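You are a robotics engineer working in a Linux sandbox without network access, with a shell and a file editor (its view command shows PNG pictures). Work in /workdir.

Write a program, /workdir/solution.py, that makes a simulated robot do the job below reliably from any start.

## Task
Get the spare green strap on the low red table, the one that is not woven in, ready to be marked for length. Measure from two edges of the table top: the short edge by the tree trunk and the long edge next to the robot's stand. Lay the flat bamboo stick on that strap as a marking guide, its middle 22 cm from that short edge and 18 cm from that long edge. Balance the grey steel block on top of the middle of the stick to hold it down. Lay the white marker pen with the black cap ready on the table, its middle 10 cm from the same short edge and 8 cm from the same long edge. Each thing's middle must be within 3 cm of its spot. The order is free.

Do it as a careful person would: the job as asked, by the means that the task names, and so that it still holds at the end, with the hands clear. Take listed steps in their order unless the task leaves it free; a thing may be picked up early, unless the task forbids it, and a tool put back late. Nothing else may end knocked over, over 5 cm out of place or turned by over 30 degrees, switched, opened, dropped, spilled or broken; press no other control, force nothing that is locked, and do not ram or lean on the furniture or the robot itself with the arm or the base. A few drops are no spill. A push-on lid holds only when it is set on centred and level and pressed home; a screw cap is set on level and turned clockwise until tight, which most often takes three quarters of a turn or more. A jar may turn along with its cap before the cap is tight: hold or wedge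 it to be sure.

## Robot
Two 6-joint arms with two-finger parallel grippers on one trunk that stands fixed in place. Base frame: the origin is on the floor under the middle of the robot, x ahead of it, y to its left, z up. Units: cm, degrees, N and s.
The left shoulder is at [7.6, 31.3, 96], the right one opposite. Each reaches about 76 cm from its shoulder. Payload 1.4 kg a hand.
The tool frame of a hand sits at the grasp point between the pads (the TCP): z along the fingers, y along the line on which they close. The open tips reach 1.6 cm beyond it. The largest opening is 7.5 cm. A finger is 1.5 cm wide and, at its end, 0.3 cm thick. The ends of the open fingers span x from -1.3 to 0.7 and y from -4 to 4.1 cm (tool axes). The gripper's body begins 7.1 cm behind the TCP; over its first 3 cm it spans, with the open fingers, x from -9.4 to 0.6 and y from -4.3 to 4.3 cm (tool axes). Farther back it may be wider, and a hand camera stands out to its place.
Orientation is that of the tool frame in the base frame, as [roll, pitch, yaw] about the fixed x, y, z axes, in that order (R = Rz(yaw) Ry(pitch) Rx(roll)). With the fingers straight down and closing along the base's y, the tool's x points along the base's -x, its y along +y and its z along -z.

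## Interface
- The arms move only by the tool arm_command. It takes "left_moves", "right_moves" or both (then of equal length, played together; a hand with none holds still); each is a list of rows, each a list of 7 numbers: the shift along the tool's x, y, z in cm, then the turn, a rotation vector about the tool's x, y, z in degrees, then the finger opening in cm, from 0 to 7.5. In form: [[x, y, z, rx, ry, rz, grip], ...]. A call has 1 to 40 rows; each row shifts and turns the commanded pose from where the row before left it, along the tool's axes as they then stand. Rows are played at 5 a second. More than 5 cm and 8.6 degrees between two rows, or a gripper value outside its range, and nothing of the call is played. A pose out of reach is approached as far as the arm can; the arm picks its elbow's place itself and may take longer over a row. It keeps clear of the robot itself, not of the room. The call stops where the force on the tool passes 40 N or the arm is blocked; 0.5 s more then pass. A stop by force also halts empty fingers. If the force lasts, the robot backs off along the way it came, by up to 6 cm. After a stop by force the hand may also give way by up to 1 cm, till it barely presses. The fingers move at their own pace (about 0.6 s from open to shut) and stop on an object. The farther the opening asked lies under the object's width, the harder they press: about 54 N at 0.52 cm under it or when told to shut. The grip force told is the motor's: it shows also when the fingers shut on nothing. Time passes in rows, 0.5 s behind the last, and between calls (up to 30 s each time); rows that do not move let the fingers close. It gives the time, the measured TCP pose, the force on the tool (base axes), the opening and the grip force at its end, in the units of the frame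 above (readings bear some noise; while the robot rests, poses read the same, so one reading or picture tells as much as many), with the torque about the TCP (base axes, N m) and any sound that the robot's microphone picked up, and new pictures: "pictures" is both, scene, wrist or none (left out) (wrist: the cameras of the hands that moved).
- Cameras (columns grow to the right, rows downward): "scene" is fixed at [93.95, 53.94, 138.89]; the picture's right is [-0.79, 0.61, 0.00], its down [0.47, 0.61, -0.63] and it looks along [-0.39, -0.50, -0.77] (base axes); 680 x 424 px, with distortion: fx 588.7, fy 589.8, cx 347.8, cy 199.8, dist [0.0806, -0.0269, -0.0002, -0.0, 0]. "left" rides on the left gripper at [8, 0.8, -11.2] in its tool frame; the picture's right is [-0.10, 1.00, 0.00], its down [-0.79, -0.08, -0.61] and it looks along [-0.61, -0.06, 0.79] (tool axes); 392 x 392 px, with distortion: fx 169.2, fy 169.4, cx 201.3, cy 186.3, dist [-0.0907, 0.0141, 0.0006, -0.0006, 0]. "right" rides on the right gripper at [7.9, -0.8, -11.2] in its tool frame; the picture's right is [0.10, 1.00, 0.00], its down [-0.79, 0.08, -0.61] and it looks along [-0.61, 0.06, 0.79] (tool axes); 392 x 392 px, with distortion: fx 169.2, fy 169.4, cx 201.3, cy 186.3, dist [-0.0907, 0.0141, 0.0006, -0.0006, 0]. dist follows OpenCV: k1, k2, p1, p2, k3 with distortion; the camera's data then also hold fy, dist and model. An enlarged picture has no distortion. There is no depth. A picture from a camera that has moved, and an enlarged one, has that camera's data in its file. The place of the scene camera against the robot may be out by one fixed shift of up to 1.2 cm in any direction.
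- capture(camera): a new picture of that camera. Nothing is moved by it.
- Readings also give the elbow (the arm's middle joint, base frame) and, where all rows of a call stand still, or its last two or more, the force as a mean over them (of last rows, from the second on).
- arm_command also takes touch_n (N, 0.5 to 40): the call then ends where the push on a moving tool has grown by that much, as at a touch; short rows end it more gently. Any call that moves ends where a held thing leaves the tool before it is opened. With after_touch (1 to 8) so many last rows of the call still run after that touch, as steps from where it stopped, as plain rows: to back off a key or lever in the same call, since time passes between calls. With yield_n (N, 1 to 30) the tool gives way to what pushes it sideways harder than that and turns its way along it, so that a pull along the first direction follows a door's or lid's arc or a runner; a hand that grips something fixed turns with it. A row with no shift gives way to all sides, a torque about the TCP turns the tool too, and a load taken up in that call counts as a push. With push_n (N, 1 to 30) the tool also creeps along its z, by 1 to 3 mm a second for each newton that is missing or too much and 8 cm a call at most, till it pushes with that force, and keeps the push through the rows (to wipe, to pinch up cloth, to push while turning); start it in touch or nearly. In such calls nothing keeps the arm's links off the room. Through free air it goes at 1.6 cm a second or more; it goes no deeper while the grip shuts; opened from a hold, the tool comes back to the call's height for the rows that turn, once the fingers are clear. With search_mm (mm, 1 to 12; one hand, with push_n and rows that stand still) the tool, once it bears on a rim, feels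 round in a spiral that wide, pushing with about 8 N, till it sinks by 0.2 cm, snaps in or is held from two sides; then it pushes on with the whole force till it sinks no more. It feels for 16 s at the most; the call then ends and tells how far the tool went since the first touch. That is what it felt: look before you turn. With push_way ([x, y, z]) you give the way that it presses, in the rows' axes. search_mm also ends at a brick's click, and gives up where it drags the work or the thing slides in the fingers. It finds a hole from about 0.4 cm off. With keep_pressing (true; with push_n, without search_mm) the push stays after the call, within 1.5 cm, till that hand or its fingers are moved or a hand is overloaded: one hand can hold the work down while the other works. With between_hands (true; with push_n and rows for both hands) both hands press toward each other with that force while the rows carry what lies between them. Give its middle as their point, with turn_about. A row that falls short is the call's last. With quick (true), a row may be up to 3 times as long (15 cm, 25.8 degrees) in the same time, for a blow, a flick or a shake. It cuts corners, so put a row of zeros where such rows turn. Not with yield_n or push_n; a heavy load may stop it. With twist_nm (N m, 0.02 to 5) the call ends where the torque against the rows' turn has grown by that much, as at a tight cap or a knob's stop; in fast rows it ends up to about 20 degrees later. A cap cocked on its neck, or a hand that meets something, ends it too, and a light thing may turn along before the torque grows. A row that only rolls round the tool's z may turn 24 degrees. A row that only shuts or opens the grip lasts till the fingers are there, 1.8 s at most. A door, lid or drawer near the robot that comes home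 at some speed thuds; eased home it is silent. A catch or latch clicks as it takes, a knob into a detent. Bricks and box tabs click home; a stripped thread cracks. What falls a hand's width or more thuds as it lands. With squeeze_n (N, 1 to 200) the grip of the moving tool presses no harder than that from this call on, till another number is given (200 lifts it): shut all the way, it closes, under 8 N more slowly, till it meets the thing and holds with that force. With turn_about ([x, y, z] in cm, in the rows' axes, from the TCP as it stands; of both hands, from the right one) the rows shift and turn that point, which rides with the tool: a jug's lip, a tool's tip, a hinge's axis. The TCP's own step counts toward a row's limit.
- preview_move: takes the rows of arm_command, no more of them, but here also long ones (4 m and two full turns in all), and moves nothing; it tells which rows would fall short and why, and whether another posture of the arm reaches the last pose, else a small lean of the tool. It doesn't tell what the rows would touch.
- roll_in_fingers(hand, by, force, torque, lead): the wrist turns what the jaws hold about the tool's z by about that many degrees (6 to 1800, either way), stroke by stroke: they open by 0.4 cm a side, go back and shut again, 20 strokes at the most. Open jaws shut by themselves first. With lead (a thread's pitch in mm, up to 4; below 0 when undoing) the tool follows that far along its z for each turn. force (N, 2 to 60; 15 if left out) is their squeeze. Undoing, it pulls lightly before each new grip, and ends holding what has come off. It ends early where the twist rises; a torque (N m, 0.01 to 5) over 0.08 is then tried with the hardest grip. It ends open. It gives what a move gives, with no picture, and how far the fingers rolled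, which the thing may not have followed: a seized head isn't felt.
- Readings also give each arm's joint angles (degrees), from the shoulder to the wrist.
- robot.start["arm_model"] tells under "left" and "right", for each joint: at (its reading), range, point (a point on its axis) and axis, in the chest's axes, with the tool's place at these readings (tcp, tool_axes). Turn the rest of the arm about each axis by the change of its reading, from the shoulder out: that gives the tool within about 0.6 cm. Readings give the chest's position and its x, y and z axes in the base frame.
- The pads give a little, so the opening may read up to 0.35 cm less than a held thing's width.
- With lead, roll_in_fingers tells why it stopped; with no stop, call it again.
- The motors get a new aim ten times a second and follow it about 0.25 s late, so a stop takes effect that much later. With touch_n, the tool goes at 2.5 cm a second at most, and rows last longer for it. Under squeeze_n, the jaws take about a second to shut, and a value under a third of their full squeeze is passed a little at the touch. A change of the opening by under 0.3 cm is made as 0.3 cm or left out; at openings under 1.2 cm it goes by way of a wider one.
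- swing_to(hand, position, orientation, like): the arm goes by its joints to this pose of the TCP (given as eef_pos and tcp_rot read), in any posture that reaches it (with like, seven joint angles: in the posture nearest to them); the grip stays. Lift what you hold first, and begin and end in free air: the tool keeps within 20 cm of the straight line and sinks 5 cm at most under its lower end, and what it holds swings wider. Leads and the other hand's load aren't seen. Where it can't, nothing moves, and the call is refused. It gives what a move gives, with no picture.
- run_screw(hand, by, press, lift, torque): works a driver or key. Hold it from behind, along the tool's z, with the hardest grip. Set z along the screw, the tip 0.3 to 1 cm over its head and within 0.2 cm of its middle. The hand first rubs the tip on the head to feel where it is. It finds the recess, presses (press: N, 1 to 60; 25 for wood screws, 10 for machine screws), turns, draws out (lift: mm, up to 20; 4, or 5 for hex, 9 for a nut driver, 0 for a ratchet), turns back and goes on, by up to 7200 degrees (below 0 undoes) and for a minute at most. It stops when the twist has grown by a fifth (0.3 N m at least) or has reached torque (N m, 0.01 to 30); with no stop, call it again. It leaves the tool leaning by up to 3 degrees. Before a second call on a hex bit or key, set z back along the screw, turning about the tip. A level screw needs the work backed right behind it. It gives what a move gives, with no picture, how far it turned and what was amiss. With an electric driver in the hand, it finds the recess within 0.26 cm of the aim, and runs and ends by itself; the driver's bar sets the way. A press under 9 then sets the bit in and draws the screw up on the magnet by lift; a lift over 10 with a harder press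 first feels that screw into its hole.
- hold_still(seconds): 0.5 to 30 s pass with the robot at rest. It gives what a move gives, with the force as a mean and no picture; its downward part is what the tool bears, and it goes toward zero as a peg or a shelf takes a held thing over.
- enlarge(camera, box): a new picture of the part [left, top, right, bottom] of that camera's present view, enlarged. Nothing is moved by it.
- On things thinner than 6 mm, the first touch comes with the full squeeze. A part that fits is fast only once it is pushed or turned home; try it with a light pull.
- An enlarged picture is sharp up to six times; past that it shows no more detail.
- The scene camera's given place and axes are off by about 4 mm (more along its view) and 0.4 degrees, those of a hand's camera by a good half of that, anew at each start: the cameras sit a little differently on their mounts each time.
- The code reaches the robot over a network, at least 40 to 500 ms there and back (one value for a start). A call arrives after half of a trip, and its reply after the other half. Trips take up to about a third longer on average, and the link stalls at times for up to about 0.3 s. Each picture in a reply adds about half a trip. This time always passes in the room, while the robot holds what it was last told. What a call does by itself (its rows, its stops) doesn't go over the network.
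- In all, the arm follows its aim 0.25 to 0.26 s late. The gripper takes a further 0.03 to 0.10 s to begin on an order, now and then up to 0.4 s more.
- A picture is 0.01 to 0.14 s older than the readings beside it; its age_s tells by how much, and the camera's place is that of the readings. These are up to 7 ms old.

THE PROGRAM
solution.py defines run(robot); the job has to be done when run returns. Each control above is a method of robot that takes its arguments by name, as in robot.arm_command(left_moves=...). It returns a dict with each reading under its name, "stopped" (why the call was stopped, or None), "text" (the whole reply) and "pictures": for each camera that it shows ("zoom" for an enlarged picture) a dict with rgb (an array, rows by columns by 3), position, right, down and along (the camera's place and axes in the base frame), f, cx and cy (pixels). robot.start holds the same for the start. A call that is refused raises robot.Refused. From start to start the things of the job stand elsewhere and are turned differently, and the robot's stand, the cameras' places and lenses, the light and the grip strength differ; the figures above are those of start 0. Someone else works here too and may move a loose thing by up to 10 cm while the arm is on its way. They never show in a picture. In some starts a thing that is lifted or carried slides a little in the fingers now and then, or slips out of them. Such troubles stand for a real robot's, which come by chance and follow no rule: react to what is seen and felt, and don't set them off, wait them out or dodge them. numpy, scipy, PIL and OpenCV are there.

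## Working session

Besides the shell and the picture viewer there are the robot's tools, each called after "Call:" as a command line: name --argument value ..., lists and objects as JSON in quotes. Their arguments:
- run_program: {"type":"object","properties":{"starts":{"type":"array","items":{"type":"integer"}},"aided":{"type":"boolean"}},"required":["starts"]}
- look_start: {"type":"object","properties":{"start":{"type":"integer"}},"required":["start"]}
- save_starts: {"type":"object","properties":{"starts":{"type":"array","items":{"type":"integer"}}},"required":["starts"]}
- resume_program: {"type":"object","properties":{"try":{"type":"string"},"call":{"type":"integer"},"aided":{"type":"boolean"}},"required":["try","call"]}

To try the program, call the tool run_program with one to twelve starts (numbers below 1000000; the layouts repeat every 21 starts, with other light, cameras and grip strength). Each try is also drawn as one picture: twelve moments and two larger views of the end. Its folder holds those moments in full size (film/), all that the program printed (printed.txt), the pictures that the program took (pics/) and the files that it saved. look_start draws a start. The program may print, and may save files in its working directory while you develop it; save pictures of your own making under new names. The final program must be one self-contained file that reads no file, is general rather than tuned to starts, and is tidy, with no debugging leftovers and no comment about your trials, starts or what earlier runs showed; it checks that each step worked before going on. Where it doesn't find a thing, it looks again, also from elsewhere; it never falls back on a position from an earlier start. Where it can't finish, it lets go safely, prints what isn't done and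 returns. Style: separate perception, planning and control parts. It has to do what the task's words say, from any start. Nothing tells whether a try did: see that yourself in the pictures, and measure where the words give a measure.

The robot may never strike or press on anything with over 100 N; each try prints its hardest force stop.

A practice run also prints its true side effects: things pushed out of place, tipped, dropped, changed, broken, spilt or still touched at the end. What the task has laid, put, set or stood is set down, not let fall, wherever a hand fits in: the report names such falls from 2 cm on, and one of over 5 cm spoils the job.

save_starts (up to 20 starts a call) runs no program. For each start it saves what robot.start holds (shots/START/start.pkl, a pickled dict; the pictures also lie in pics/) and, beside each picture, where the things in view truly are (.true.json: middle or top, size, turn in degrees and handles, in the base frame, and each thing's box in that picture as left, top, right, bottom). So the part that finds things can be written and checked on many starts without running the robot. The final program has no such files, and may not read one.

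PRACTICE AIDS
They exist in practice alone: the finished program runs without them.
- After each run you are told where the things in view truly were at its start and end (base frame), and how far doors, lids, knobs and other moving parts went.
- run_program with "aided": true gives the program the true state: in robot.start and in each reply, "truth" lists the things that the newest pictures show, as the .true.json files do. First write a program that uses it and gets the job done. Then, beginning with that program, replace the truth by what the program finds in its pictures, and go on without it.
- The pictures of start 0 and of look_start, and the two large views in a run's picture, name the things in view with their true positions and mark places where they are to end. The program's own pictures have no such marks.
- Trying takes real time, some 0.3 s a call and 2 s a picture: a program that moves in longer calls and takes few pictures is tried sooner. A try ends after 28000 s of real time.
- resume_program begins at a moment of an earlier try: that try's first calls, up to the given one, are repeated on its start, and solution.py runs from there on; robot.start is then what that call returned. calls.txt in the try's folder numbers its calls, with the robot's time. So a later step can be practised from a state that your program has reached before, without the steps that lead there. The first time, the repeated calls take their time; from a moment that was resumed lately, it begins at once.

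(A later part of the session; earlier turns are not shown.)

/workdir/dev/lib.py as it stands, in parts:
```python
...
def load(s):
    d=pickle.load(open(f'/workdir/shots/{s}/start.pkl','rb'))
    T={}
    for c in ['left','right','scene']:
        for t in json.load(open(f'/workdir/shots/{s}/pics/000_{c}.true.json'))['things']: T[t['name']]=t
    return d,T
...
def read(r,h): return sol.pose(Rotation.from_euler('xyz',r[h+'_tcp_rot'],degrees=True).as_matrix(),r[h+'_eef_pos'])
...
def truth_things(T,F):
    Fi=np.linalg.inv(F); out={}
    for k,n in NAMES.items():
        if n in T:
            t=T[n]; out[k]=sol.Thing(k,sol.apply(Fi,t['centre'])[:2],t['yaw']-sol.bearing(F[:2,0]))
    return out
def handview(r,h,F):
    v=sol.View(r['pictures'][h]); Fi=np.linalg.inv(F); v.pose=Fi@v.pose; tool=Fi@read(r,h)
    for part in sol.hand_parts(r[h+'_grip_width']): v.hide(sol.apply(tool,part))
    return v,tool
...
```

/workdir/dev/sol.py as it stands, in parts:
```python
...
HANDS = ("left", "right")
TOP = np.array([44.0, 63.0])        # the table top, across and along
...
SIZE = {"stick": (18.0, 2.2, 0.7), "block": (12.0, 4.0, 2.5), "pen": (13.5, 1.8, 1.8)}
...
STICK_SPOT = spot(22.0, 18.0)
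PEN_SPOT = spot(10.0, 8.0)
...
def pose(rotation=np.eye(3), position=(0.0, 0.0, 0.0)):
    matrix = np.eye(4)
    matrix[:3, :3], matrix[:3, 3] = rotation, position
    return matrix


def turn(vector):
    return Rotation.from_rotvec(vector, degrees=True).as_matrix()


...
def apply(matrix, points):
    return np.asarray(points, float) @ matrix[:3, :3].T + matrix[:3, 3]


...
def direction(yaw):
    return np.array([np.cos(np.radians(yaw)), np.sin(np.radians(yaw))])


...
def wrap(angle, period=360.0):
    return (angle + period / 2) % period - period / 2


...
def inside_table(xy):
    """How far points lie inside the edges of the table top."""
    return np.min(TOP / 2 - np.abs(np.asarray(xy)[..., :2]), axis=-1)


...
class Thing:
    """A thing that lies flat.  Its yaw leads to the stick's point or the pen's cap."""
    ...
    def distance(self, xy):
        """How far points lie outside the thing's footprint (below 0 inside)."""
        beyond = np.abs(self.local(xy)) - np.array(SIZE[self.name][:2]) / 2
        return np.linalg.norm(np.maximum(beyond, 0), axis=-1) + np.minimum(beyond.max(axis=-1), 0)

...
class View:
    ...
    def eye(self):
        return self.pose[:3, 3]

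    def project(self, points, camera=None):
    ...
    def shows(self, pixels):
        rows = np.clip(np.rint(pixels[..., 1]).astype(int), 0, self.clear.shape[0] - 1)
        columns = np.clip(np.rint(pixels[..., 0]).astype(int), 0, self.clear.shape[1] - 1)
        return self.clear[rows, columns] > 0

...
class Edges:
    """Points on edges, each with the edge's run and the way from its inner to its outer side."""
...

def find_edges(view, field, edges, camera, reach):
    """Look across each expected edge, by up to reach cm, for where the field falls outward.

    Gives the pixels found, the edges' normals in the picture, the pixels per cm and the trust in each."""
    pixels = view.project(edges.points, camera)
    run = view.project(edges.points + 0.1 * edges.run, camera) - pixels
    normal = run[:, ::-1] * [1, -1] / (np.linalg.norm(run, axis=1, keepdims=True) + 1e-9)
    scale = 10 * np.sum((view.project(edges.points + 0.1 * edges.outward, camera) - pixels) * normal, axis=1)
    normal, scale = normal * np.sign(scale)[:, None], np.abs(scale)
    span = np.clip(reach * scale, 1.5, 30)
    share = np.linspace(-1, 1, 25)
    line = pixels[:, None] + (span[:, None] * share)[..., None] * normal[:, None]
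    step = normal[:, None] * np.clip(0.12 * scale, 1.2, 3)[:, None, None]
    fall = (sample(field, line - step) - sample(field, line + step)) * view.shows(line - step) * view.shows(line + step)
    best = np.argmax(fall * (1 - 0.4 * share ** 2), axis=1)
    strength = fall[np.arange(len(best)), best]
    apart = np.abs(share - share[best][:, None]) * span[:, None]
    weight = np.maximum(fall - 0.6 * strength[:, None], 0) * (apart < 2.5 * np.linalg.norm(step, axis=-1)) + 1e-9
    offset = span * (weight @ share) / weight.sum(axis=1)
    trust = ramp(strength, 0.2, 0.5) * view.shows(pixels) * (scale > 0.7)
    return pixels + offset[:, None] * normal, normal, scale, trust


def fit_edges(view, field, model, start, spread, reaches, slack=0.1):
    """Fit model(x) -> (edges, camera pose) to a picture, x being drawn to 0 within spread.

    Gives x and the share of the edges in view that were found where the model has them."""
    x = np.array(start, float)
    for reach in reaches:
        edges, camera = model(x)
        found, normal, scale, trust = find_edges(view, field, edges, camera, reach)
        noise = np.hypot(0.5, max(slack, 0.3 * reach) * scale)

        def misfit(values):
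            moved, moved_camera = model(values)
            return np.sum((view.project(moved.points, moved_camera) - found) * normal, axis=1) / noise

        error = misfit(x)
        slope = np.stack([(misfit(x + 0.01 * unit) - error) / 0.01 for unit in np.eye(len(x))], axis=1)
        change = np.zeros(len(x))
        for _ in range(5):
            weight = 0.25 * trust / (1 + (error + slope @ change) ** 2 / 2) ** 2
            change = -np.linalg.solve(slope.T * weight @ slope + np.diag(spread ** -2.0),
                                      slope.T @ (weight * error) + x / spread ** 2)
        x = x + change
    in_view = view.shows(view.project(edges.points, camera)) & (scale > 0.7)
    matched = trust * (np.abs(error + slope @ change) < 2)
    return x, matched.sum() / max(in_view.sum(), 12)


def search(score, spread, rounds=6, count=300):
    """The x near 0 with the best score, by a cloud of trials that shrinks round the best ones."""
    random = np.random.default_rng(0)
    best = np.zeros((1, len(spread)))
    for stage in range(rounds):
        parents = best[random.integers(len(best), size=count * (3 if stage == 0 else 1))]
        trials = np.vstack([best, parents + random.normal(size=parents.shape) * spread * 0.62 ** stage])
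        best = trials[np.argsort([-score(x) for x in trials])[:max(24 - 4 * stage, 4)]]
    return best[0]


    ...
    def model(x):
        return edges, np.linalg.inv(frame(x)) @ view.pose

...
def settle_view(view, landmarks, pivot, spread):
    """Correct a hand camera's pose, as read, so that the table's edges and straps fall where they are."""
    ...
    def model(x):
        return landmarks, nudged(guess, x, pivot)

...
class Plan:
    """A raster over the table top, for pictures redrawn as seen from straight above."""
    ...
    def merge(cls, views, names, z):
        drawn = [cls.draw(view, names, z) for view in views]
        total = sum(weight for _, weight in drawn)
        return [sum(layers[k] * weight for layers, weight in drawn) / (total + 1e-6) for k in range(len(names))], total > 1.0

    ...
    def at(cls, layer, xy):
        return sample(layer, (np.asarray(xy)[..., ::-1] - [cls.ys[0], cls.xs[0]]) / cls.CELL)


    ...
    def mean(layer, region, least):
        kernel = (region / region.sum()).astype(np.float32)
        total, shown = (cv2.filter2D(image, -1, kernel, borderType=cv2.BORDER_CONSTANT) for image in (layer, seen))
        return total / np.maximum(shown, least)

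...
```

View /workdir/dev/w.png

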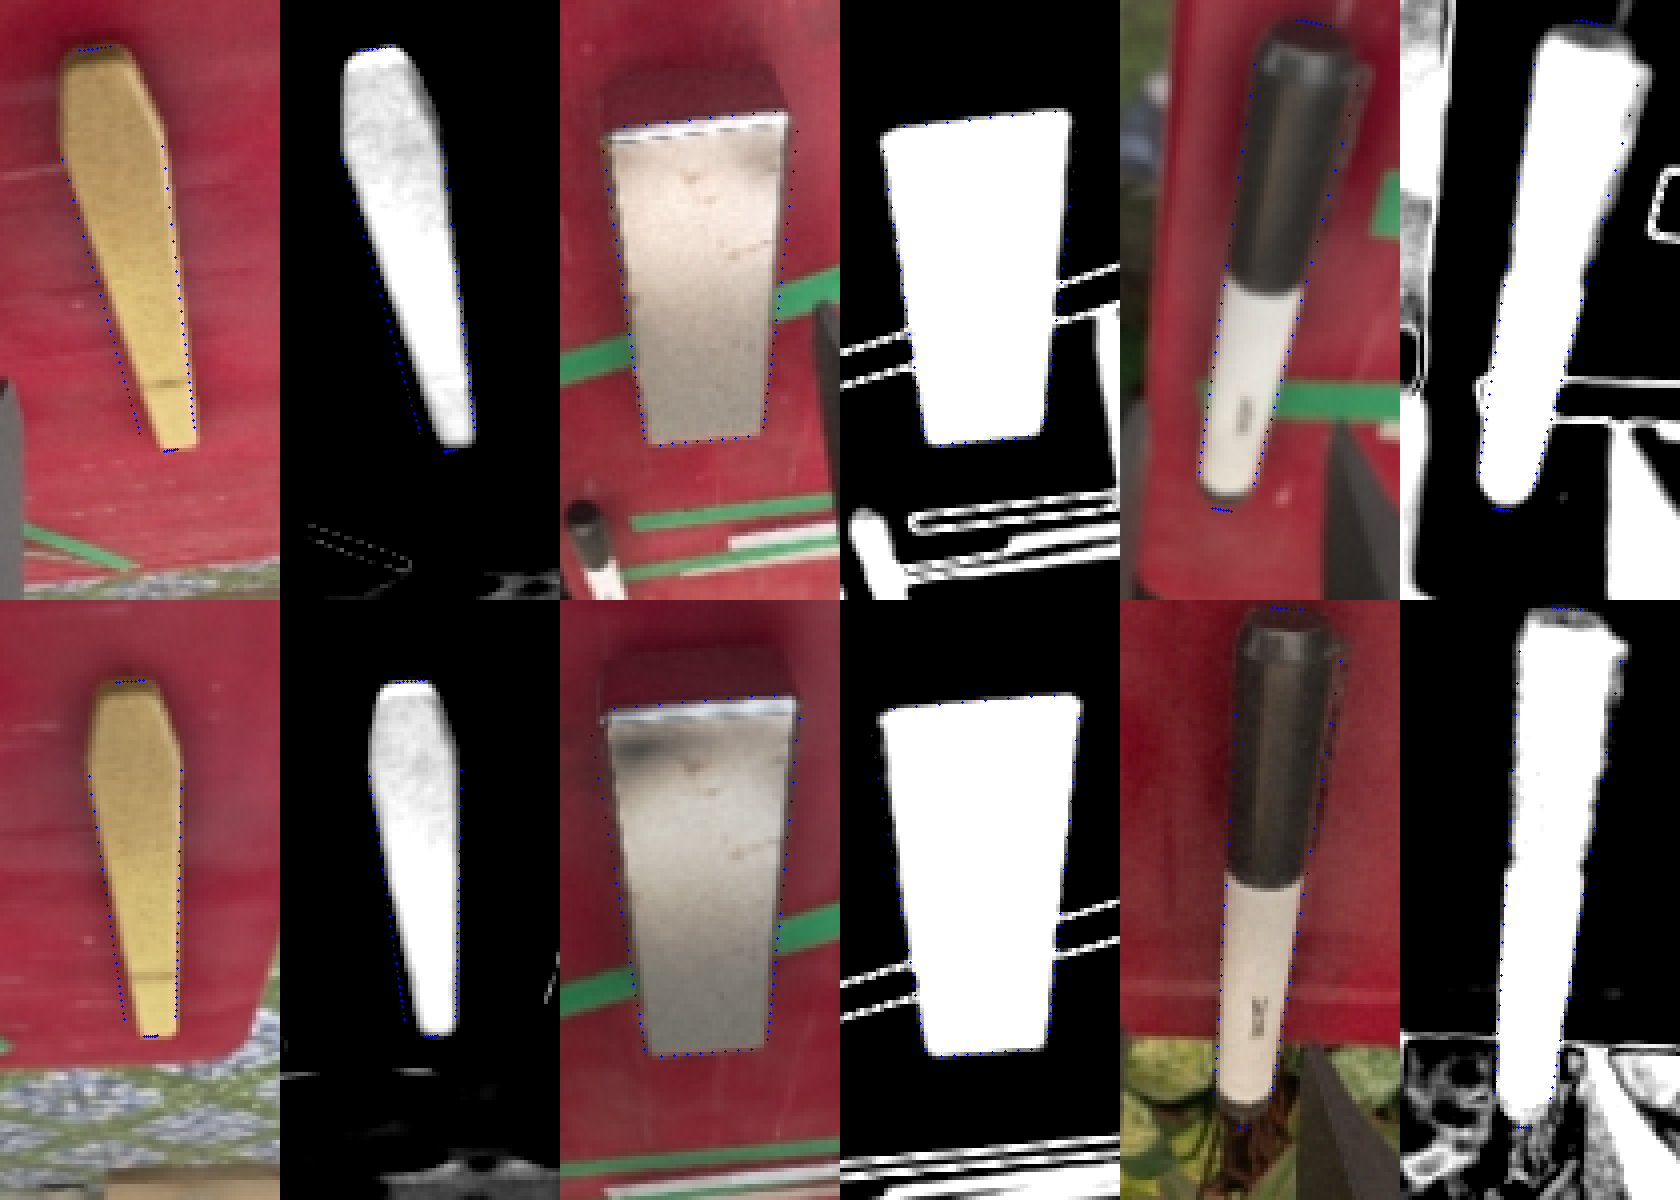

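```bash
cd /workdir/dev; python3 - <<'E'
s=open('p2_view.py').read()
i=s.index('def fit_edges'); j=s.index('def search')
s=s[:i]+'''def fit_edges(view, field, model, start, spread, reaches, slack=0.1):
    """Fit model(x) -> (edges, camera pose) to a picture, x being drawn to 0 within spread.

    Blur makes all edges seem to lie a little in or out; that swell is fitted along with x.
    Gives x and the share of the edges in view that were found where the model has them."""
    x, spread = np.r_[start, 0.0], np.r_[spread, 1.0]
    for reach in reaches:
        edges, camera = model(x[:-1])
        found, normal, scale, trust = find_edges(view, field, edges, camera, reach, x[-1])
        noise = np.hypot(0.5, max(slack, 0.3 * reach) * scale)

        def misfit(values):
            moved, moved_camera = model(values[:-1])
            return (np.sum((view.project(moved.points, moved_camera) - found) * normal, axis=1) + values[-1]) / noise

        error = misfit(x)
        slope = np.stack([(misfit(x + 0.01 * unit) - error) / 0.01 for unit in np.eye(len(x))], axis=1)
        change = np.zeros(len(x))
        for softness in (12, 6, 3, 2, 2):
            weight = 0.25 * trust / (1 + (error + slope @ change) ** 2 / softness) ** 2
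            change = -np.linalg.solve(slope.T * weight @ slope + np.diag(spread ** -2.0),
                                      slope.T @ (weight * error) + x / spread ** 2)
        x = x + change
    in_view = view.shows(view.project(edges.points, camera)) & (scale > 0.7)
    matched = trust * (np.abs(error + slope @ change) < 2)
    return x[:-1], matched.sum() / max(in_view.sum(), 12)


'''+s[j:]
s=s.replace("def find_edges(view, field, edges, camera, reach):","def find_edges(view, field, edges, camera, reach, swell):")
s=s.replace("    span = np.clip(reach * scale, 1.5, 30)\n","    pixels = pixels + swell * normal\n    span = np.clip(reach * scale, 2, 30)\n")
open('p2_view.py','w').write(s)
E
cat p1_head.py p2_view.py p3_hand.py p4_things.py kin.py > sol.py;  python3 t_det.py 006_start3 006_start29 006_start14 | cut -c1-100; python3 t_table.py | tail -1
```

```text
006_start3
 survey stick 0.61  0.08  0.41  -2.0 | 1.00  0.11  0.34  -0.1 | 0.12  0.08 -0.28   0.4 0.3
 survey block 0.95 -0.39  0.39  -2.0 | 0.97 -0.30  0.17  -0.0 | 0.95 -0.06  0.37  -0.5 0.3
 survey pen 0.91  0.29  0.49  -2.0 | 0.95 -0.78  0.30  -0.4 | 0.92  0.22  0.43  -0.5 1.0
   stick left 0.82  0.07  0.01   3.0 | 1.00  0.12  0.10   0.6
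   stick left 0.84  0.07  0.01  -2.0 | 1.00 -0.00  0.00   0.0
   stick left 0.79  0.07  0.01  -2.0 | 0.92  0.00  0.01  -0.1
   stick left 0.82  0.07  0.01  -2.0 | 1.00  0.03  0.06   0.2
   block left 0.95  0.01  0.38  -2.0 | 1.00 -0.27  0.17   0.3
   block left 0.96 -0.40 -0.01  -2.0 | 0.98 -0.23  0.15   0.4
   block right 0.98 -0.39  0.39  -2.0 | 0.98 -0.32  0.24  -0.6
   pen right 0.87 -0.12  0.10   3.0 | 0.81 -0.13  0.24  -0.4
   pen right 0.90 -0.12  0.10  -2.0 | 0.84 -0.01  0.25  -0.7
   pen right 0.66  0.29  0.49   3.0 | 0.88  0.49  0.48  -0.7
006_start29
 survey stick 0.61  0.08  0.53  -2.0 | 1.00 -0.14  0.43  -0.2 | 0.75 -0.10 -0.11   0.6 0.3
 survey block 1.00 -0.40  0.30  -2.0 | 1.00 -0.39  0.25  -0.0 | 1.00 -0.35  0.38   0.0 0.3
 survey pen 0.87  0.21  0.84   3.0 | 0.81 -1.16  0.58   0.2 | 0.89  0.15  0.48  -1.1 0.9
   stick left 0.86  0.06  0.13   3.0 | 0.88  0.30  0.13   0.7
   stick left 0.87  0.06  0.13  -2.0 | 1.00  0.19  0.13   0.2
   stick left 0.87  0.06  0.13  -2.0 | 1.00  0.08  0.14  -0.1
   stick left 0.88  0.06  0.13   3.0 | 0.88  0.27  0.13   0.7
   block left 0.97 -0.40  0.30  -2.0 | 1.00 -0.48  0.08   0.2
   block left 0.97 -0.40  0.30  -2.0 | 1.00 -0.49  0.12   0.4
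   block right 0.98 -0.01 -0.11  -2.0 | 1.00  0.02  0.15  -0.5
   pen right 0.90 -0.19  0.85  -2.0 | 0.88 -0.18  0.72  -1.2
   pen right 0.93 -0.59  0.86  -2.0 | 0.88 -0.14  0.75  -1.1
   pen right 0.65  0.21  0.84  -2.0 | 0.87  0.29  0.98  -1.4
006_start14
 survey stick 0.75 -0.02  0.17   3.0 | 1.00 -0.13  0.37   0.2 | 0.97  0.29  0.05   1.2 0.3
 survey block 0.95 -0.03  0.36  -2.0 | 1.00 -0.28  0.28  -0.1 | 0.97 -0.08  0.44  -0.3 0.3
 survey pen 0.80  0.27  0.70   3.0 | 0.71 -0.70  0.57  -1.1 | 0.76 -0.16  0.38  -1.5 0.9
   stick left 0.88  0.38  0.15   3.0 | 0.88  0.47  0.05   1.0
   stick left 0.84  0.38  0.15  -2.0 | 0.89  0.33  0.00   0.4
   stick left 0.84  0.38  0.15  -2.0 | 1.00  0.19 -0.01   0.1
   stick left 0.87  0.38  0.15   3.0 | 0.88  0.40  0.02   0.8
   block left 0.97 -0.04 -0.04  -2.0 | 1.00 -0.09  0.10  -0.1
   block left 0.96 -0.03  0.36  -2.0 | 0.98 -0.15  0.19   0.5
   block right 0.96 -0.03  0.36  -2.0 | 0.86 -0.36  0.27  -0.7
   pen right 0.90 -0.93  0.74  -2.0 | 0.86 -0.54  0.69  -1.1
   pen right 0.92 -0.93  0.74  -2.0 | 0.80 -0.49  0.72  -1.3
   pen right 0.63 -3.73  0.84  -2.0 | 0.70 -3.72  1.05  -1.9
[-0.26 -0.1   0.52 -0.12  0.13  0.82] [0.86 0.67 0.57 0.83 0.31 0.08]
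```

```bash
cd /workdir/dev; cat > p5_plan.py <<'E'

# ------------------------------------------------------------------ planning
#
# A stance is a pose of the tool as (x, y, z, heading, tilt, lean): fingers down and closing across
# the heading, then tilted toward the heading, then leaned to its left.

YAW_AXIS = {"left": np.array([6.0, 30.0]), "right": np.array([6.0, -30.0])}
SHOULDER = np.array([2.0, 96.0])                # out from the yaw axis, and its height
ARM_LENGTH, WRIST_LINK, ROLL_RANGE = 51.6, 7.4, 108.0
WRIST_IN_TOOL = np.array([-4.4, 0.0, -16.63])
FINGERS_DOWN = np.diag([-1.0, 1.0, -1.0])
UP = np.array([0, 0, 1.0, 0, 0, 0])

TIP_HEIGHT = {"stick": 0.0, "block": 0.6, "pen": 0.2}       # of the fingertips over a thing's foot
OPENING = {"stick": 5.0, "block": 7.0, "pen": 4.6}
OFFSETS = {"stick": np.arange(-6.0, 6.1, 1.5), "block": np.array([-1.5, 0.0, 1.5]), "pen": np.arange(-4.5, 4.6, 1.5)}
OFFSET_COST = {"stick": 0.025, "block": 0.8, "pen": 0.06}
LEANS = {"stick": (0.0,), "block": (0.0, -8.0, 8.0), "pen": (0.0, -7.0, 7.0, -14.0, 14.0)}
TILTS = np.arange(0.0, 41.0, 5.0)
RELAY_COST = 4.0


def stance_turns(stances):
    angles = stances[..., [3, 5, 4]] * [1, 1, -1]
    turns = Rotation.from_euler("ZXY", angles.reshape(-1, 3), degrees=True).as_matrix()
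    return turns.reshape(stances.shape[:-1] + (3, 3)) @ FINGERS_DOWN


def stance_pose(stance):
    return pose(stance_turns(stance), stance[:3])


def pose_stance(tool):
    heading, lean, tilt = Rotation.from_matrix(tool[:3, :3] @ FINGERS_DOWN).as_euler("ZXY", degrees=True)
    return np.r_[tool[:3, 3], heading, -tilt, lean]


def spare_reach(table, hand, stances):
    """The cm left till the arm is stretched; below 0 also where the wrist cannot roll so far."""
    axes = table[:3, :3] @ stance_turns(stances)
    wrist = apply(table, stances[..., :3]) + axes @ WRIST_IN_TOOL
    out = wrist[..., :2] - YAW_AXIS[hand]
    radius = np.linalg.norm(out, axis=-1)
    outward, upward = np.einsum("...i,...ij->...j", out / radius[..., None], axes[..., :2, :]), axes[..., 2, :]
    pitch = np.arctan2(outward[..., 2], -upward[..., 2])
    span = np.hypot(radius - WRIST_LINK * np.sin(pitch) - SHOULDER[0], wrist[..., 2] + WRIST_LINK * np.cos(pitch) - SHOULDER[1])
    hinge = outward * np.cos(pitch)[..., None] + upward * np.sin(pitch)[..., None]
    roll = np.degrees(np.arctan2(hinge[..., 1], -hinge[..., 0]))
    return np.where(np.abs(roll) < ROLL_RANGE, ARM_LENGTH - span, -1.0)


def grip_stances(name, xy, foot, heading, offset, tilt, lean):
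    """The stances that pinch a thing at an offset along the heading from its middle (all broadcast)."""
    heading, offset, tilt, lean = np.broadcast_arrays(heading, offset, tilt, lean)
    h, t, l = np.radians([heading, tilt, lean])
    ahead, left = offset - 0.7 * np.sin(t), -0.7 * np.sin(l)
    z = foot + TIP_HEIGHT[name] + 1.6 * np.cos(t) + 0.5 * np.sin(t) + np.abs(np.sin(l)) * SIZE[name][1] / 2
    parts = (xy[..., 0] + ahead * np.cos(h) - left * np.sin(h), xy[..., 1] + ahead * np.sin(h) + left * np.cos(h), z)
    return np.stack(np.broadcast_arrays(*parts, wrap(heading), tilt, lean), axis=-1)


@dataclass(frozen=True)
class Grip:
    heading: float
    offset: float
    tilt: float
    lean: float

    def stance(self, thing):
        """The stance for this grip on the thing, turned with it if it lies a little differently."""
        heading = self.heading + wrap(thing.yaw - self.heading, 180)
        return grip_stances(thing.name, thing.xy, thing.foot, heading, self.offset, self.tilt, self.lean)


@dataclass(frozen=True)
class Move:
    """One hand takes a thing with one grip and sets it down, as goal, with the same offset and tilt."""
    hand: str
    thing: Thing
    take: Grip
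    goal: Thing
    give: Grip
    cost: float


class Planner:
    """Chooses hands, grips and places, from the table's frame and what lies on it."""

    def __init__(self, table, straps):
        self.table = table
        self.straps = straps

    def grip_costs(self, hand, places, obstacles, leans):
        """Over (place, offset, tilt): the cost of the best grip, with its heading and lean."""
        name = places[0].name
        xy = np.array([place.xy for place in places]).reshape(-1, 1, 1, 1, 1, 2)
        foot, yaw = (np.array([getattr(place, key) for place in places]).reshape(-1, 1, 1, 1, 1) for key in ("foot", "yaw"))
        stances = grip_stances(name, xy, foot, yaw + np.array([[0.0], [180.0]]), OFFSETS[name][:, None, None, None],
                               TILTS[:, None, None], np.array(leans))
        spare = spare_reach(self.table, hand, stances)
        cost = np.where(spare > 0.3, 0.25 * np.maximum(4.0 - spare, 0) ** 2, np.inf) + 0.012 * stances[..., 5] ** 2
        ahead = np.moveaxis(direction(stances[..., 3]), 0, -1)
        for side in (-1, 1):
            for out in (SIZE[name][1] / 2 + 0.5, OPENING[name] / 2):
                finger = stances[..., :2] + side * out * ahead[..., ::-1] * [-1, 1]
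                cost = cost + 0.3 * Plan.at(self.straps, finger)
                for other in obstacles:
                    cost = cost + 1.5 * np.maximum(1.8 - other.distance(finger), 0) ** 2
        behind = stances[..., :2] - 12 * ahead
        cost = cost + 0.05 * np.maximum(np.abs(behind[..., 1]) - TOP[1] / 2, 0)
        for other in obstacles:
            cost = cost + 0.3 * np.maximum(stances[..., 4] - 30, 0) * (other.distance(behind) < 4) * (other.top > 1.5)
        cost = cost.reshape(cost.shape[:3] + (-1,))
        choice = np.argmin(cost, axis=-1)[..., None]
        chosen = np.take_along_axis(stances.reshape(cost.shape + (6,)), choice[..., None], axis=-2)[..., 0, :]
        return cost.min(axis=-1), chosen[..., 3], chosen[..., 5]

    @staticmethod
    def style_costs(name):
        return OFFSET_COST[name] * OFFSETS[name][:, None] ** 2 + 0.002 * (TILTS - 20) ** 2

    def best_move(self, thing, goals, goal_costs, obstacles):
        """The cheapest single move of the thing to one of the goals, or None."""
        moves = []
        for hand in HANDS:
            take, take_heading, lean = self.grip_costs(hand, [thing], obstacles, LEANS[thing.name])
            give, give_heading, _ = self.grip_costs(hand, goals, obstacles, (0.0,))
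            cost = take + give + self.style_costs(thing.name) + np.asarray(goal_costs)[:, None, None]
            for flat in np.argsort(cost, axis=None)[:12]:
                k, i, j = np.unravel_index(flat, cost.shape)
                if np.isfinite(cost[k, i, j]):
                    offset, tilt = OFFSETS[thing.name][i], TILTS[j]
                    move = Move(hand, thing, Grip(take_heading[0, i, j], offset, tilt, lean[0, i, j]),
                                goals[k], Grip(give_heading[k, i, j], offset, tilt, 0.0), cost[k, i, j])
                    moves.append(replace(move, cost=move.cost + max(height_to_clear(move, obstacles) - 1.0, 0)))
        return min(moves, key=lambda move: move.cost, default=None)

    def onward_costs(self, places, goals, goal_costs, obstacles):
        """For each place, the cost of the cheapest single move from there to one of the goals."""
        costs = []
        for hand in HANDS:
            take = self.grip_costs(hand, places, obstacles, (0.0,))[0]
            give = self.grip_costs(hand, goals, obstacles, (0.0,))[0] + np.asarray(goal_costs)[:, None, None]
            costs.append((take + give.min(axis=0) + self.style_costs(places[0].name)).min(axis=(1, 2)))
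        return np.min(costs, axis=0)

    def free_places(self, thing, obstacles):
        """Places to rest a thing for a while, well inside the edges and clear of the rest, with their costs."""
        places, costs = [], []
        for x in np.arange(-16.0, 8.0, 2.0):
            for y in np.arange(-26.0, 27.0, 2.0):
                for yaw in np.arange(-75.0, 91.0, 15.0):
                    place = Thing(thing.name, np.array([x, y]), yaw)
                    rim = place.rim()
                    edge = inside_table(rim).min()
                    gap = min([other.distance(rim).min() for other in obstacles], default=9.0)
                    if edge > 1.5 and gap > 2.0:
                        places.append(place)
                        costs.append(5 * Plan.at(self.straps, rim).mean() + 0.4 * max(4 - edge, 0) + 0.5 * max(4.5 - gap, 0)
                                     + 0.02 * np.linalg.norm(place.xy - thing.xy))
        best = np.argsort(costs)[:700]
        return [places[k] for k in best], np.array(costs)[best]

    def relay(self, thing, goals, goal_costs, obstacles, keep_clear=()):
        """A move to a resting place from which the thing can go on well to one of the goals."""
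        places, costs = self.free_places(thing, [*obstacles, *keep_clear])
        if not places:
            return None
        onward = np.minimum(self.onward_costs(places, goals, goal_costs, [*obstacles, *keep_clear]), 30.0)
        return self.best_move(thing, places, costs + onward + RELAY_COST, obstacles)

    def bring(self, thing, goals, goal_costs, obstacles):
        """The first move of the cheaper way to a goal: straight there, or by a resting place."""
        direct = self.best_move(thing, goals, goal_costs, obstacles)
        if direct is not None and direct.cost < RELAY_COST + min(goal_costs):
            return direct
        moves = [direct, self.relay(thing, goals, goal_costs, obstacles)]
        return min((move for move in moves if move), key=lambda move: move.cost, default=None)


def height_to_clear(move, obstacles):
    """The top of the highest thing that the carried one, or a finger, passes over."""
    start, end = move.take.stance(move.thing), move.give.stance(move.goal)
    height = 0.0
    for share in np.linspace(0, 1, 12):
        stance = start + share * (end - start)
        carried = Thing(move.thing.name, stance[:2] - move.take.offset * direction(stance[3]), stance[3])
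        height = max([height] + [other.top for other in obstacles if carried.gap(other) < 1.5])
    return height


def next_move(planner, things, strap_yaw, stick_spot):
    """The next move that the job needs, or None where none is possible."""
    stick, block, pen = things["stick"], things["block"], things["pen"]
    pen_goals = [Thing("pen", PEN_SPOT, yaw) for yaw in np.arange(0.0, 180.0, 10.0)]
    pen_costs = np.array([0.6 * max(4.0 - inside_table(goal.rim()).min(), 0) for goal in pen_goals])
    laid = stick if stick_done(stick) else Thing("stick", stick_spot, strap_yaw, STRAP_THICKNESS)
    block_goals = [Thing("block", laid.xy, laid.yaw, laid.top)]
    if not stick_done(stick):
        if block.gap(laid) < 2.5 or block.gap(stick) < 0.5:
            return planner.relay(block, block_goals, [0.0], [stick, pen], keep_clear=[laid])
        if pen.gap(laid) < 2.5 or pen.gap(stick) < 0.3:
            return planner.relay(pen, pen_goals, pen_costs, [stick, block], keep_clear=[laid])
        return planner.bring(stick, [laid], [0.0], [block, pen])
    if not block_done(block, stick):
        if pen.gap(block_goals[0]) < 2.0:
            return planner.relay(pen, pen_goals, pen_costs, [stick, block], keep_clear=block_goals)
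        return planner.bring(block, block_goals, [0.0], [pen])
    return planner.bring(pen, pen_goals, pen_costs, [stick, block])

STRAP_THICKNESS=0.1
def stick_done(stick): return np.linalg.norm(stick.xy-STICK_SPOT)<1.5
def block_done(block,stick): return np.linalg.norm(block.xy-stick.xy)<1.0
E
cat p1_head.py p2_view.py p3_hand.py p4_things.py p5_plan.py > sol.py
cat > t_plan.py <<'E'
from lib import *; import time
from dataclasses import replace
L=pickle.load(open(f'/workdir/runs/006_start29/log.pkl','rb')); st=L[0][3]; T={t['name']:t for t in st['truth']}
tt=T['red table top']; F=sol.pose(sol.turn([0,0,tt['yaw']-90]),tt['top']); things=truth_things(T,F)
none=sol.Edges(*[np.zeros((0,3))]*3); views=[]
for tag,h,B,r in L[1:3]:
    v,tool=handview(r,h,F); sol.settle_view(v,none,tool[:3,3],np.array([1,1,1,3.5,3.5,3.5])); views.append(v)
(red,green),seen=sol.Plan.merge(views,['red','green'],0.1)
straps=(1-red)*seen*(sol.inside_table(sol.Plan.xy)>0.7)
for t in things.values(): straps*=t.distance(sol.Plan.xy)>1+2*sol.SIZE[t.name][2]*.5
im=np.dstack([straps,green,red*.5])*255
c=np.rint((sol.STICK_SPOT-sol.Plan.xy[0,0])/.2).astype(int); im[c[0]-1:c[0]+2,c[1]-1:c[1]+2]=(0,0,255)
cv2.imwrite('w.png',cv2.resize(im,None,fx=2,fy=2)); np.save('straps.npy',straps)
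for s in range(21):
    d,T=load(s); tt=T['red table top']; F=sol.pose(sol.turn([0,0,tt['yaw']-90]),tt['top']); things=truth_things(T,F)
    P=sol.Planner(F,straps); out=[]; t0=time.time()
    for k in range(8):
        m=sol.next_move(P,things,21.,sol.STICK_SPOT)
        if m is None: out.append('NONE'); break
        sp=[float(sol.spare_reach(F,m.hand,g.stance(t))) for g,t in ((m.take,m.thing),(m.give,m.goal))]
        h=sol.height_to_clear(m,[t for t in things.values() if t.name!=m.thing.name])
        out.append(f"{m.hand[0].upper()}{m.thing.name[0]} o{m.take.offset:.0f} t{m.take.tilt:.0f} l{m.take.lean:.0f} h{m.take.heading:.0f}>{m.give.heading:.0f} @{m.goal.xy[0]:.0f},{m.goal.xy[1]:.0f} s{sp[0]:.1f},{sp[1]:.1f} c{h:.0f}")
        things[m.thing.name]=m.goal
        if np.linalg.norm(things['pen'].xy-sol.PEN_SPOT)<.1: break
    print(s,' | '.join(out),round(time.time()-t0))
E
python3 t_plan.py
```

```text
0 Lb o0 t20 l0 h-88>15 @-10,16 s4.5,7.1 c0 | Ls o-4 t35 l0 h2>21 @-4,10 s3.8,3.1 c2 | Rb o0 t30 l0 h15>21 @-4,10 s3.6,4.2 c1 | Rp o-2 t30 l0 h-88>60 @-14,22 s15.8,4.4 c3 1
1 Lb o0 t25 l8 h-88>15 @-10,16 s3.8,5.4 c0 | Ls o-6 t40 l0 h2>21 @-4,10 s3.6,0.4 c2 | Rb o0 t25 l0 h15>21 @-4,10 s5.3,5.1 c1 | Rp o2 t25 l0 h92>60 @-14,22 s16.6,3.3 c1 2
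2 Ls o0 t25 l0 h2>0 @-8,14 s4.1,3.6 c2 | Rs o0 t25 l0 h0>21 @-4,10 s4.2,4.6 c0 | Rb o0 t30 l0 h92>21 @-4,10 s3.3,6.7 c1 | Rp o0 t25 l0 h92>60 @-14,22 s11.9,4.7 c3 2
3 Rb o0 t20 l0 h92>0 @-8,-2 s7.5,7.5 c0 | Rs o-3 t30 l0 h2>21 @-4,10 s3.4,6.8 c0 | Rb o0 t30 l0 h0>21 @-4,10 s10.7,4.6 c1 | Rp o0 t25 l0 h92>60 @-14,22 s13.9,4.1 c0 1
4 Ls o-2 t25 l0 h2>-90 @-12,18 s7.0,3.5 c0 | Rs o-3 t35 l0 h90>21 @-4,10 s3.4,6.3 c0 | Rb o0 t35 l0 h92>21 @-4,10 s8.7,4.2 c1 | Rp o-2 t30 l0 h-88>60 @-14,22 s10.4,4.2 c3 2
5 Lb o0 t20 l0 h-88>45 @-12,18 s4.5,7.9 c0 | Ls o-6 t30 l0 h2>21 @-4,10 s2.0,3.0 c0 | Rb o0 t30 l0 h45>21 @-4,10 s4.5,4.2 c1 | Rp o-2 t30 l0 h-88>60 @-14,22 s3.0,4.4 c3 1
6 Rs o-6 t35 l0 h2>21 @-4,10 s1.3,14.8 c0 | Rb o0 t20 l0 h92>21 @-4,10 s9.9,5.3 c1 | Rp o0 t20 l0 h-88>60 @-14,22 s18.4,6.1 c3 2
7 Rb o0 t15 l0 h92>0 @-12,-2 s11.8,14.3 c0 | Ls o-2 t25 l0 h2>21 @-4,10 s11.8,3.7 c0 | Rb o0 t20 l0 h0>21 @-4,10 s15.8,4.6 c1 | Rp o0 t25 l0 h-88>60 @-14,22 s11.2,4.2 c3 1
8 Ls o-4 t35 l0 h2>21 @-4,10 s3.2,6.4 c0 | Lb o0 t30 l0 h-88>21 @-4,10 s16.2,3.9 c1 | Rp o-3 t35 l-7 h92>60 @-14,22 s2.8,3.7 c3 1
9 Lb o0 t20 l0 h-88>15 @-10,16 s12.0,10.7 c0 | Ls o-2 t25 l0 h2>21 @-4,10 s17.0,3.7 c2 | Rb o0 t20 l0 h15>21 @-4,10 s3.7,4.6 c1 | Rp o0 t25 l0 h-88>60 @-14,22 s19.6,4.2 c3 1
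10 Rb o0 t20 l0 h92>90 @-16,18 s8.7,8.7 c0 | Ls o-6 t30 l0 h2>-90 @-8,18 s2.6,4.6 c0 | Rs o-2 t25 l0 h90>21 @-4,10 s4.1,8.0 c0 | Rb o0 t20 l0 h90>21 @-4,10 s8.7,5.3 c1 | Rp o0 t15 l0 h92>60 @-14,22 s17.5,4.2 c1 3
11 Rb o0 t20 l0 h92>15 @-6,0 s4.2,6.7 c0 | Ls o-4 t35 l0 h2>21 @-4,10 s4.6,3.1 c0 | Rb o0 t30 l0 h15>21 @-4,10 s10.0,4.2 c1 | Rp o-2 t30 l0 h-88>60 @-14,22 s13.6,4.4 c3 1
12 Ls o-3 t30 l0 h2>15 @-8,12 s9.9,3.7 c2 | Rs o-2 t20 l0 h15>21 @-4,10 s5.7,4.1 c0 | Rb o0 t25 l0 h92>21 @-4,10 s4.5,5.1 c1 | Rp o0 t25 l0 h-88>60 @-14,22 s13.2,4.7 c3 2
13 Rb o0 t20 l0 h92>15 @-10,16 s3.9,3.7 c0 | Rs o-6 t40 l0 h2>21 @-4,10 s2.3,13.8 c2 | Rb o0 t25 l0 h15>21 @-4,10 s5.3,5.1 c1 | Rp o0 t25 l7 h-88>60 @-14,22 s3.7,4.7 c3 1
14 Lb o0 t30 l8 h-88>45 @-12,18 s3.1,4.8 c0 | Ls o-6 t40 l0 h2>21 @-4,10 s3.2,1.2 c2 | Rb o0 t40 l0 h45>21 @-4,10 s4.0,3.2 c1 | Rp o-2 t35 l14 h-88>60 @-14,22 s3.1,2.6 c3 4
15 Ls o-3 t40 l0 h2>-90 @-8,18 s2.3,4.7 c0 | Rs o-2 t25 l0 h90>21 @-4,10 s4.1,8.0 c0 | Rb o0 t20 l0 h92>21 @-4,10 s8.3,5.3 c1 | Rp o0 t20 l0 h-88>60 @-14,22 s11.2,6.1 c3 2
16 Lb o0 t20 l0 h-88>15 @-10,16 s8.4,7.7 c0 | Ls o-4 t35 l0 h2>21 @-4,10 s10.2,2.3 c2 | Rb o0 t20 l0 h15>21 @-4,10 s7.1,7.2 c1 | Rp o0 t20 l0 h-88>60 @-14,22 s21.2,6.1 c3 1
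17 Lb o0 t20 l0 h-88>-90 @-16,18 s11.7,15.8 c0 | Ls o-4 t35 l0 h2>21 @-4,10 s3.2,6.0 c0 | Rb o0 t20 l0 h90>21 @-4,10 s5.7,4.6 c1 | Rp o0 t25 l0 h92>60 @-14,22 s20.9,4.2 c1 1
18 Ls o-6 t40 l0 h2>21 @-4,10 s3.1,0.4 c0 | Rb o0 t35 l-8 h92>21 @-4,10 s2.8,8.2 c1 | Rp o0 t25 l0 h92>60 @-14,22 s15.8,4.7 c1 2
19 Ls o-3 t30 l0 h2>30 @-2,22 s3.7,3.6 c0 | Rs o-2 t25 l0 h30>21 @-4,10 s4.2,12.0 c0 | Rb o0 t20 l0 h92>21 @-4,10 s11.5,9.5 c1 | Rp o0 t20 l0 h-88>60 @-14,22 s10.9,9.4 c3 2
20 Rb o0 t20 l0 h92>0 @-10,-2 s4.6,8.1 c0 | Ls o-4 t35 l0 h2>15 @-8,16 s3.5,4.6 c0 | Rs o-3 t30 l0 h15>21 @-4,10 s4.2,4.9 c0 | Rb o0 t35 l0 h0>21 @-4,10 s12.5,4.2 c1 | Rp o-2 t30 l7 h-88>60 @-14,22 s4.9,4.2 c3 3[ WARN:0@1.867] global loadsave.cpp:1063 imwrite_ Unsupported depth image for selected encoder is fallbacked to CV_8U.
```

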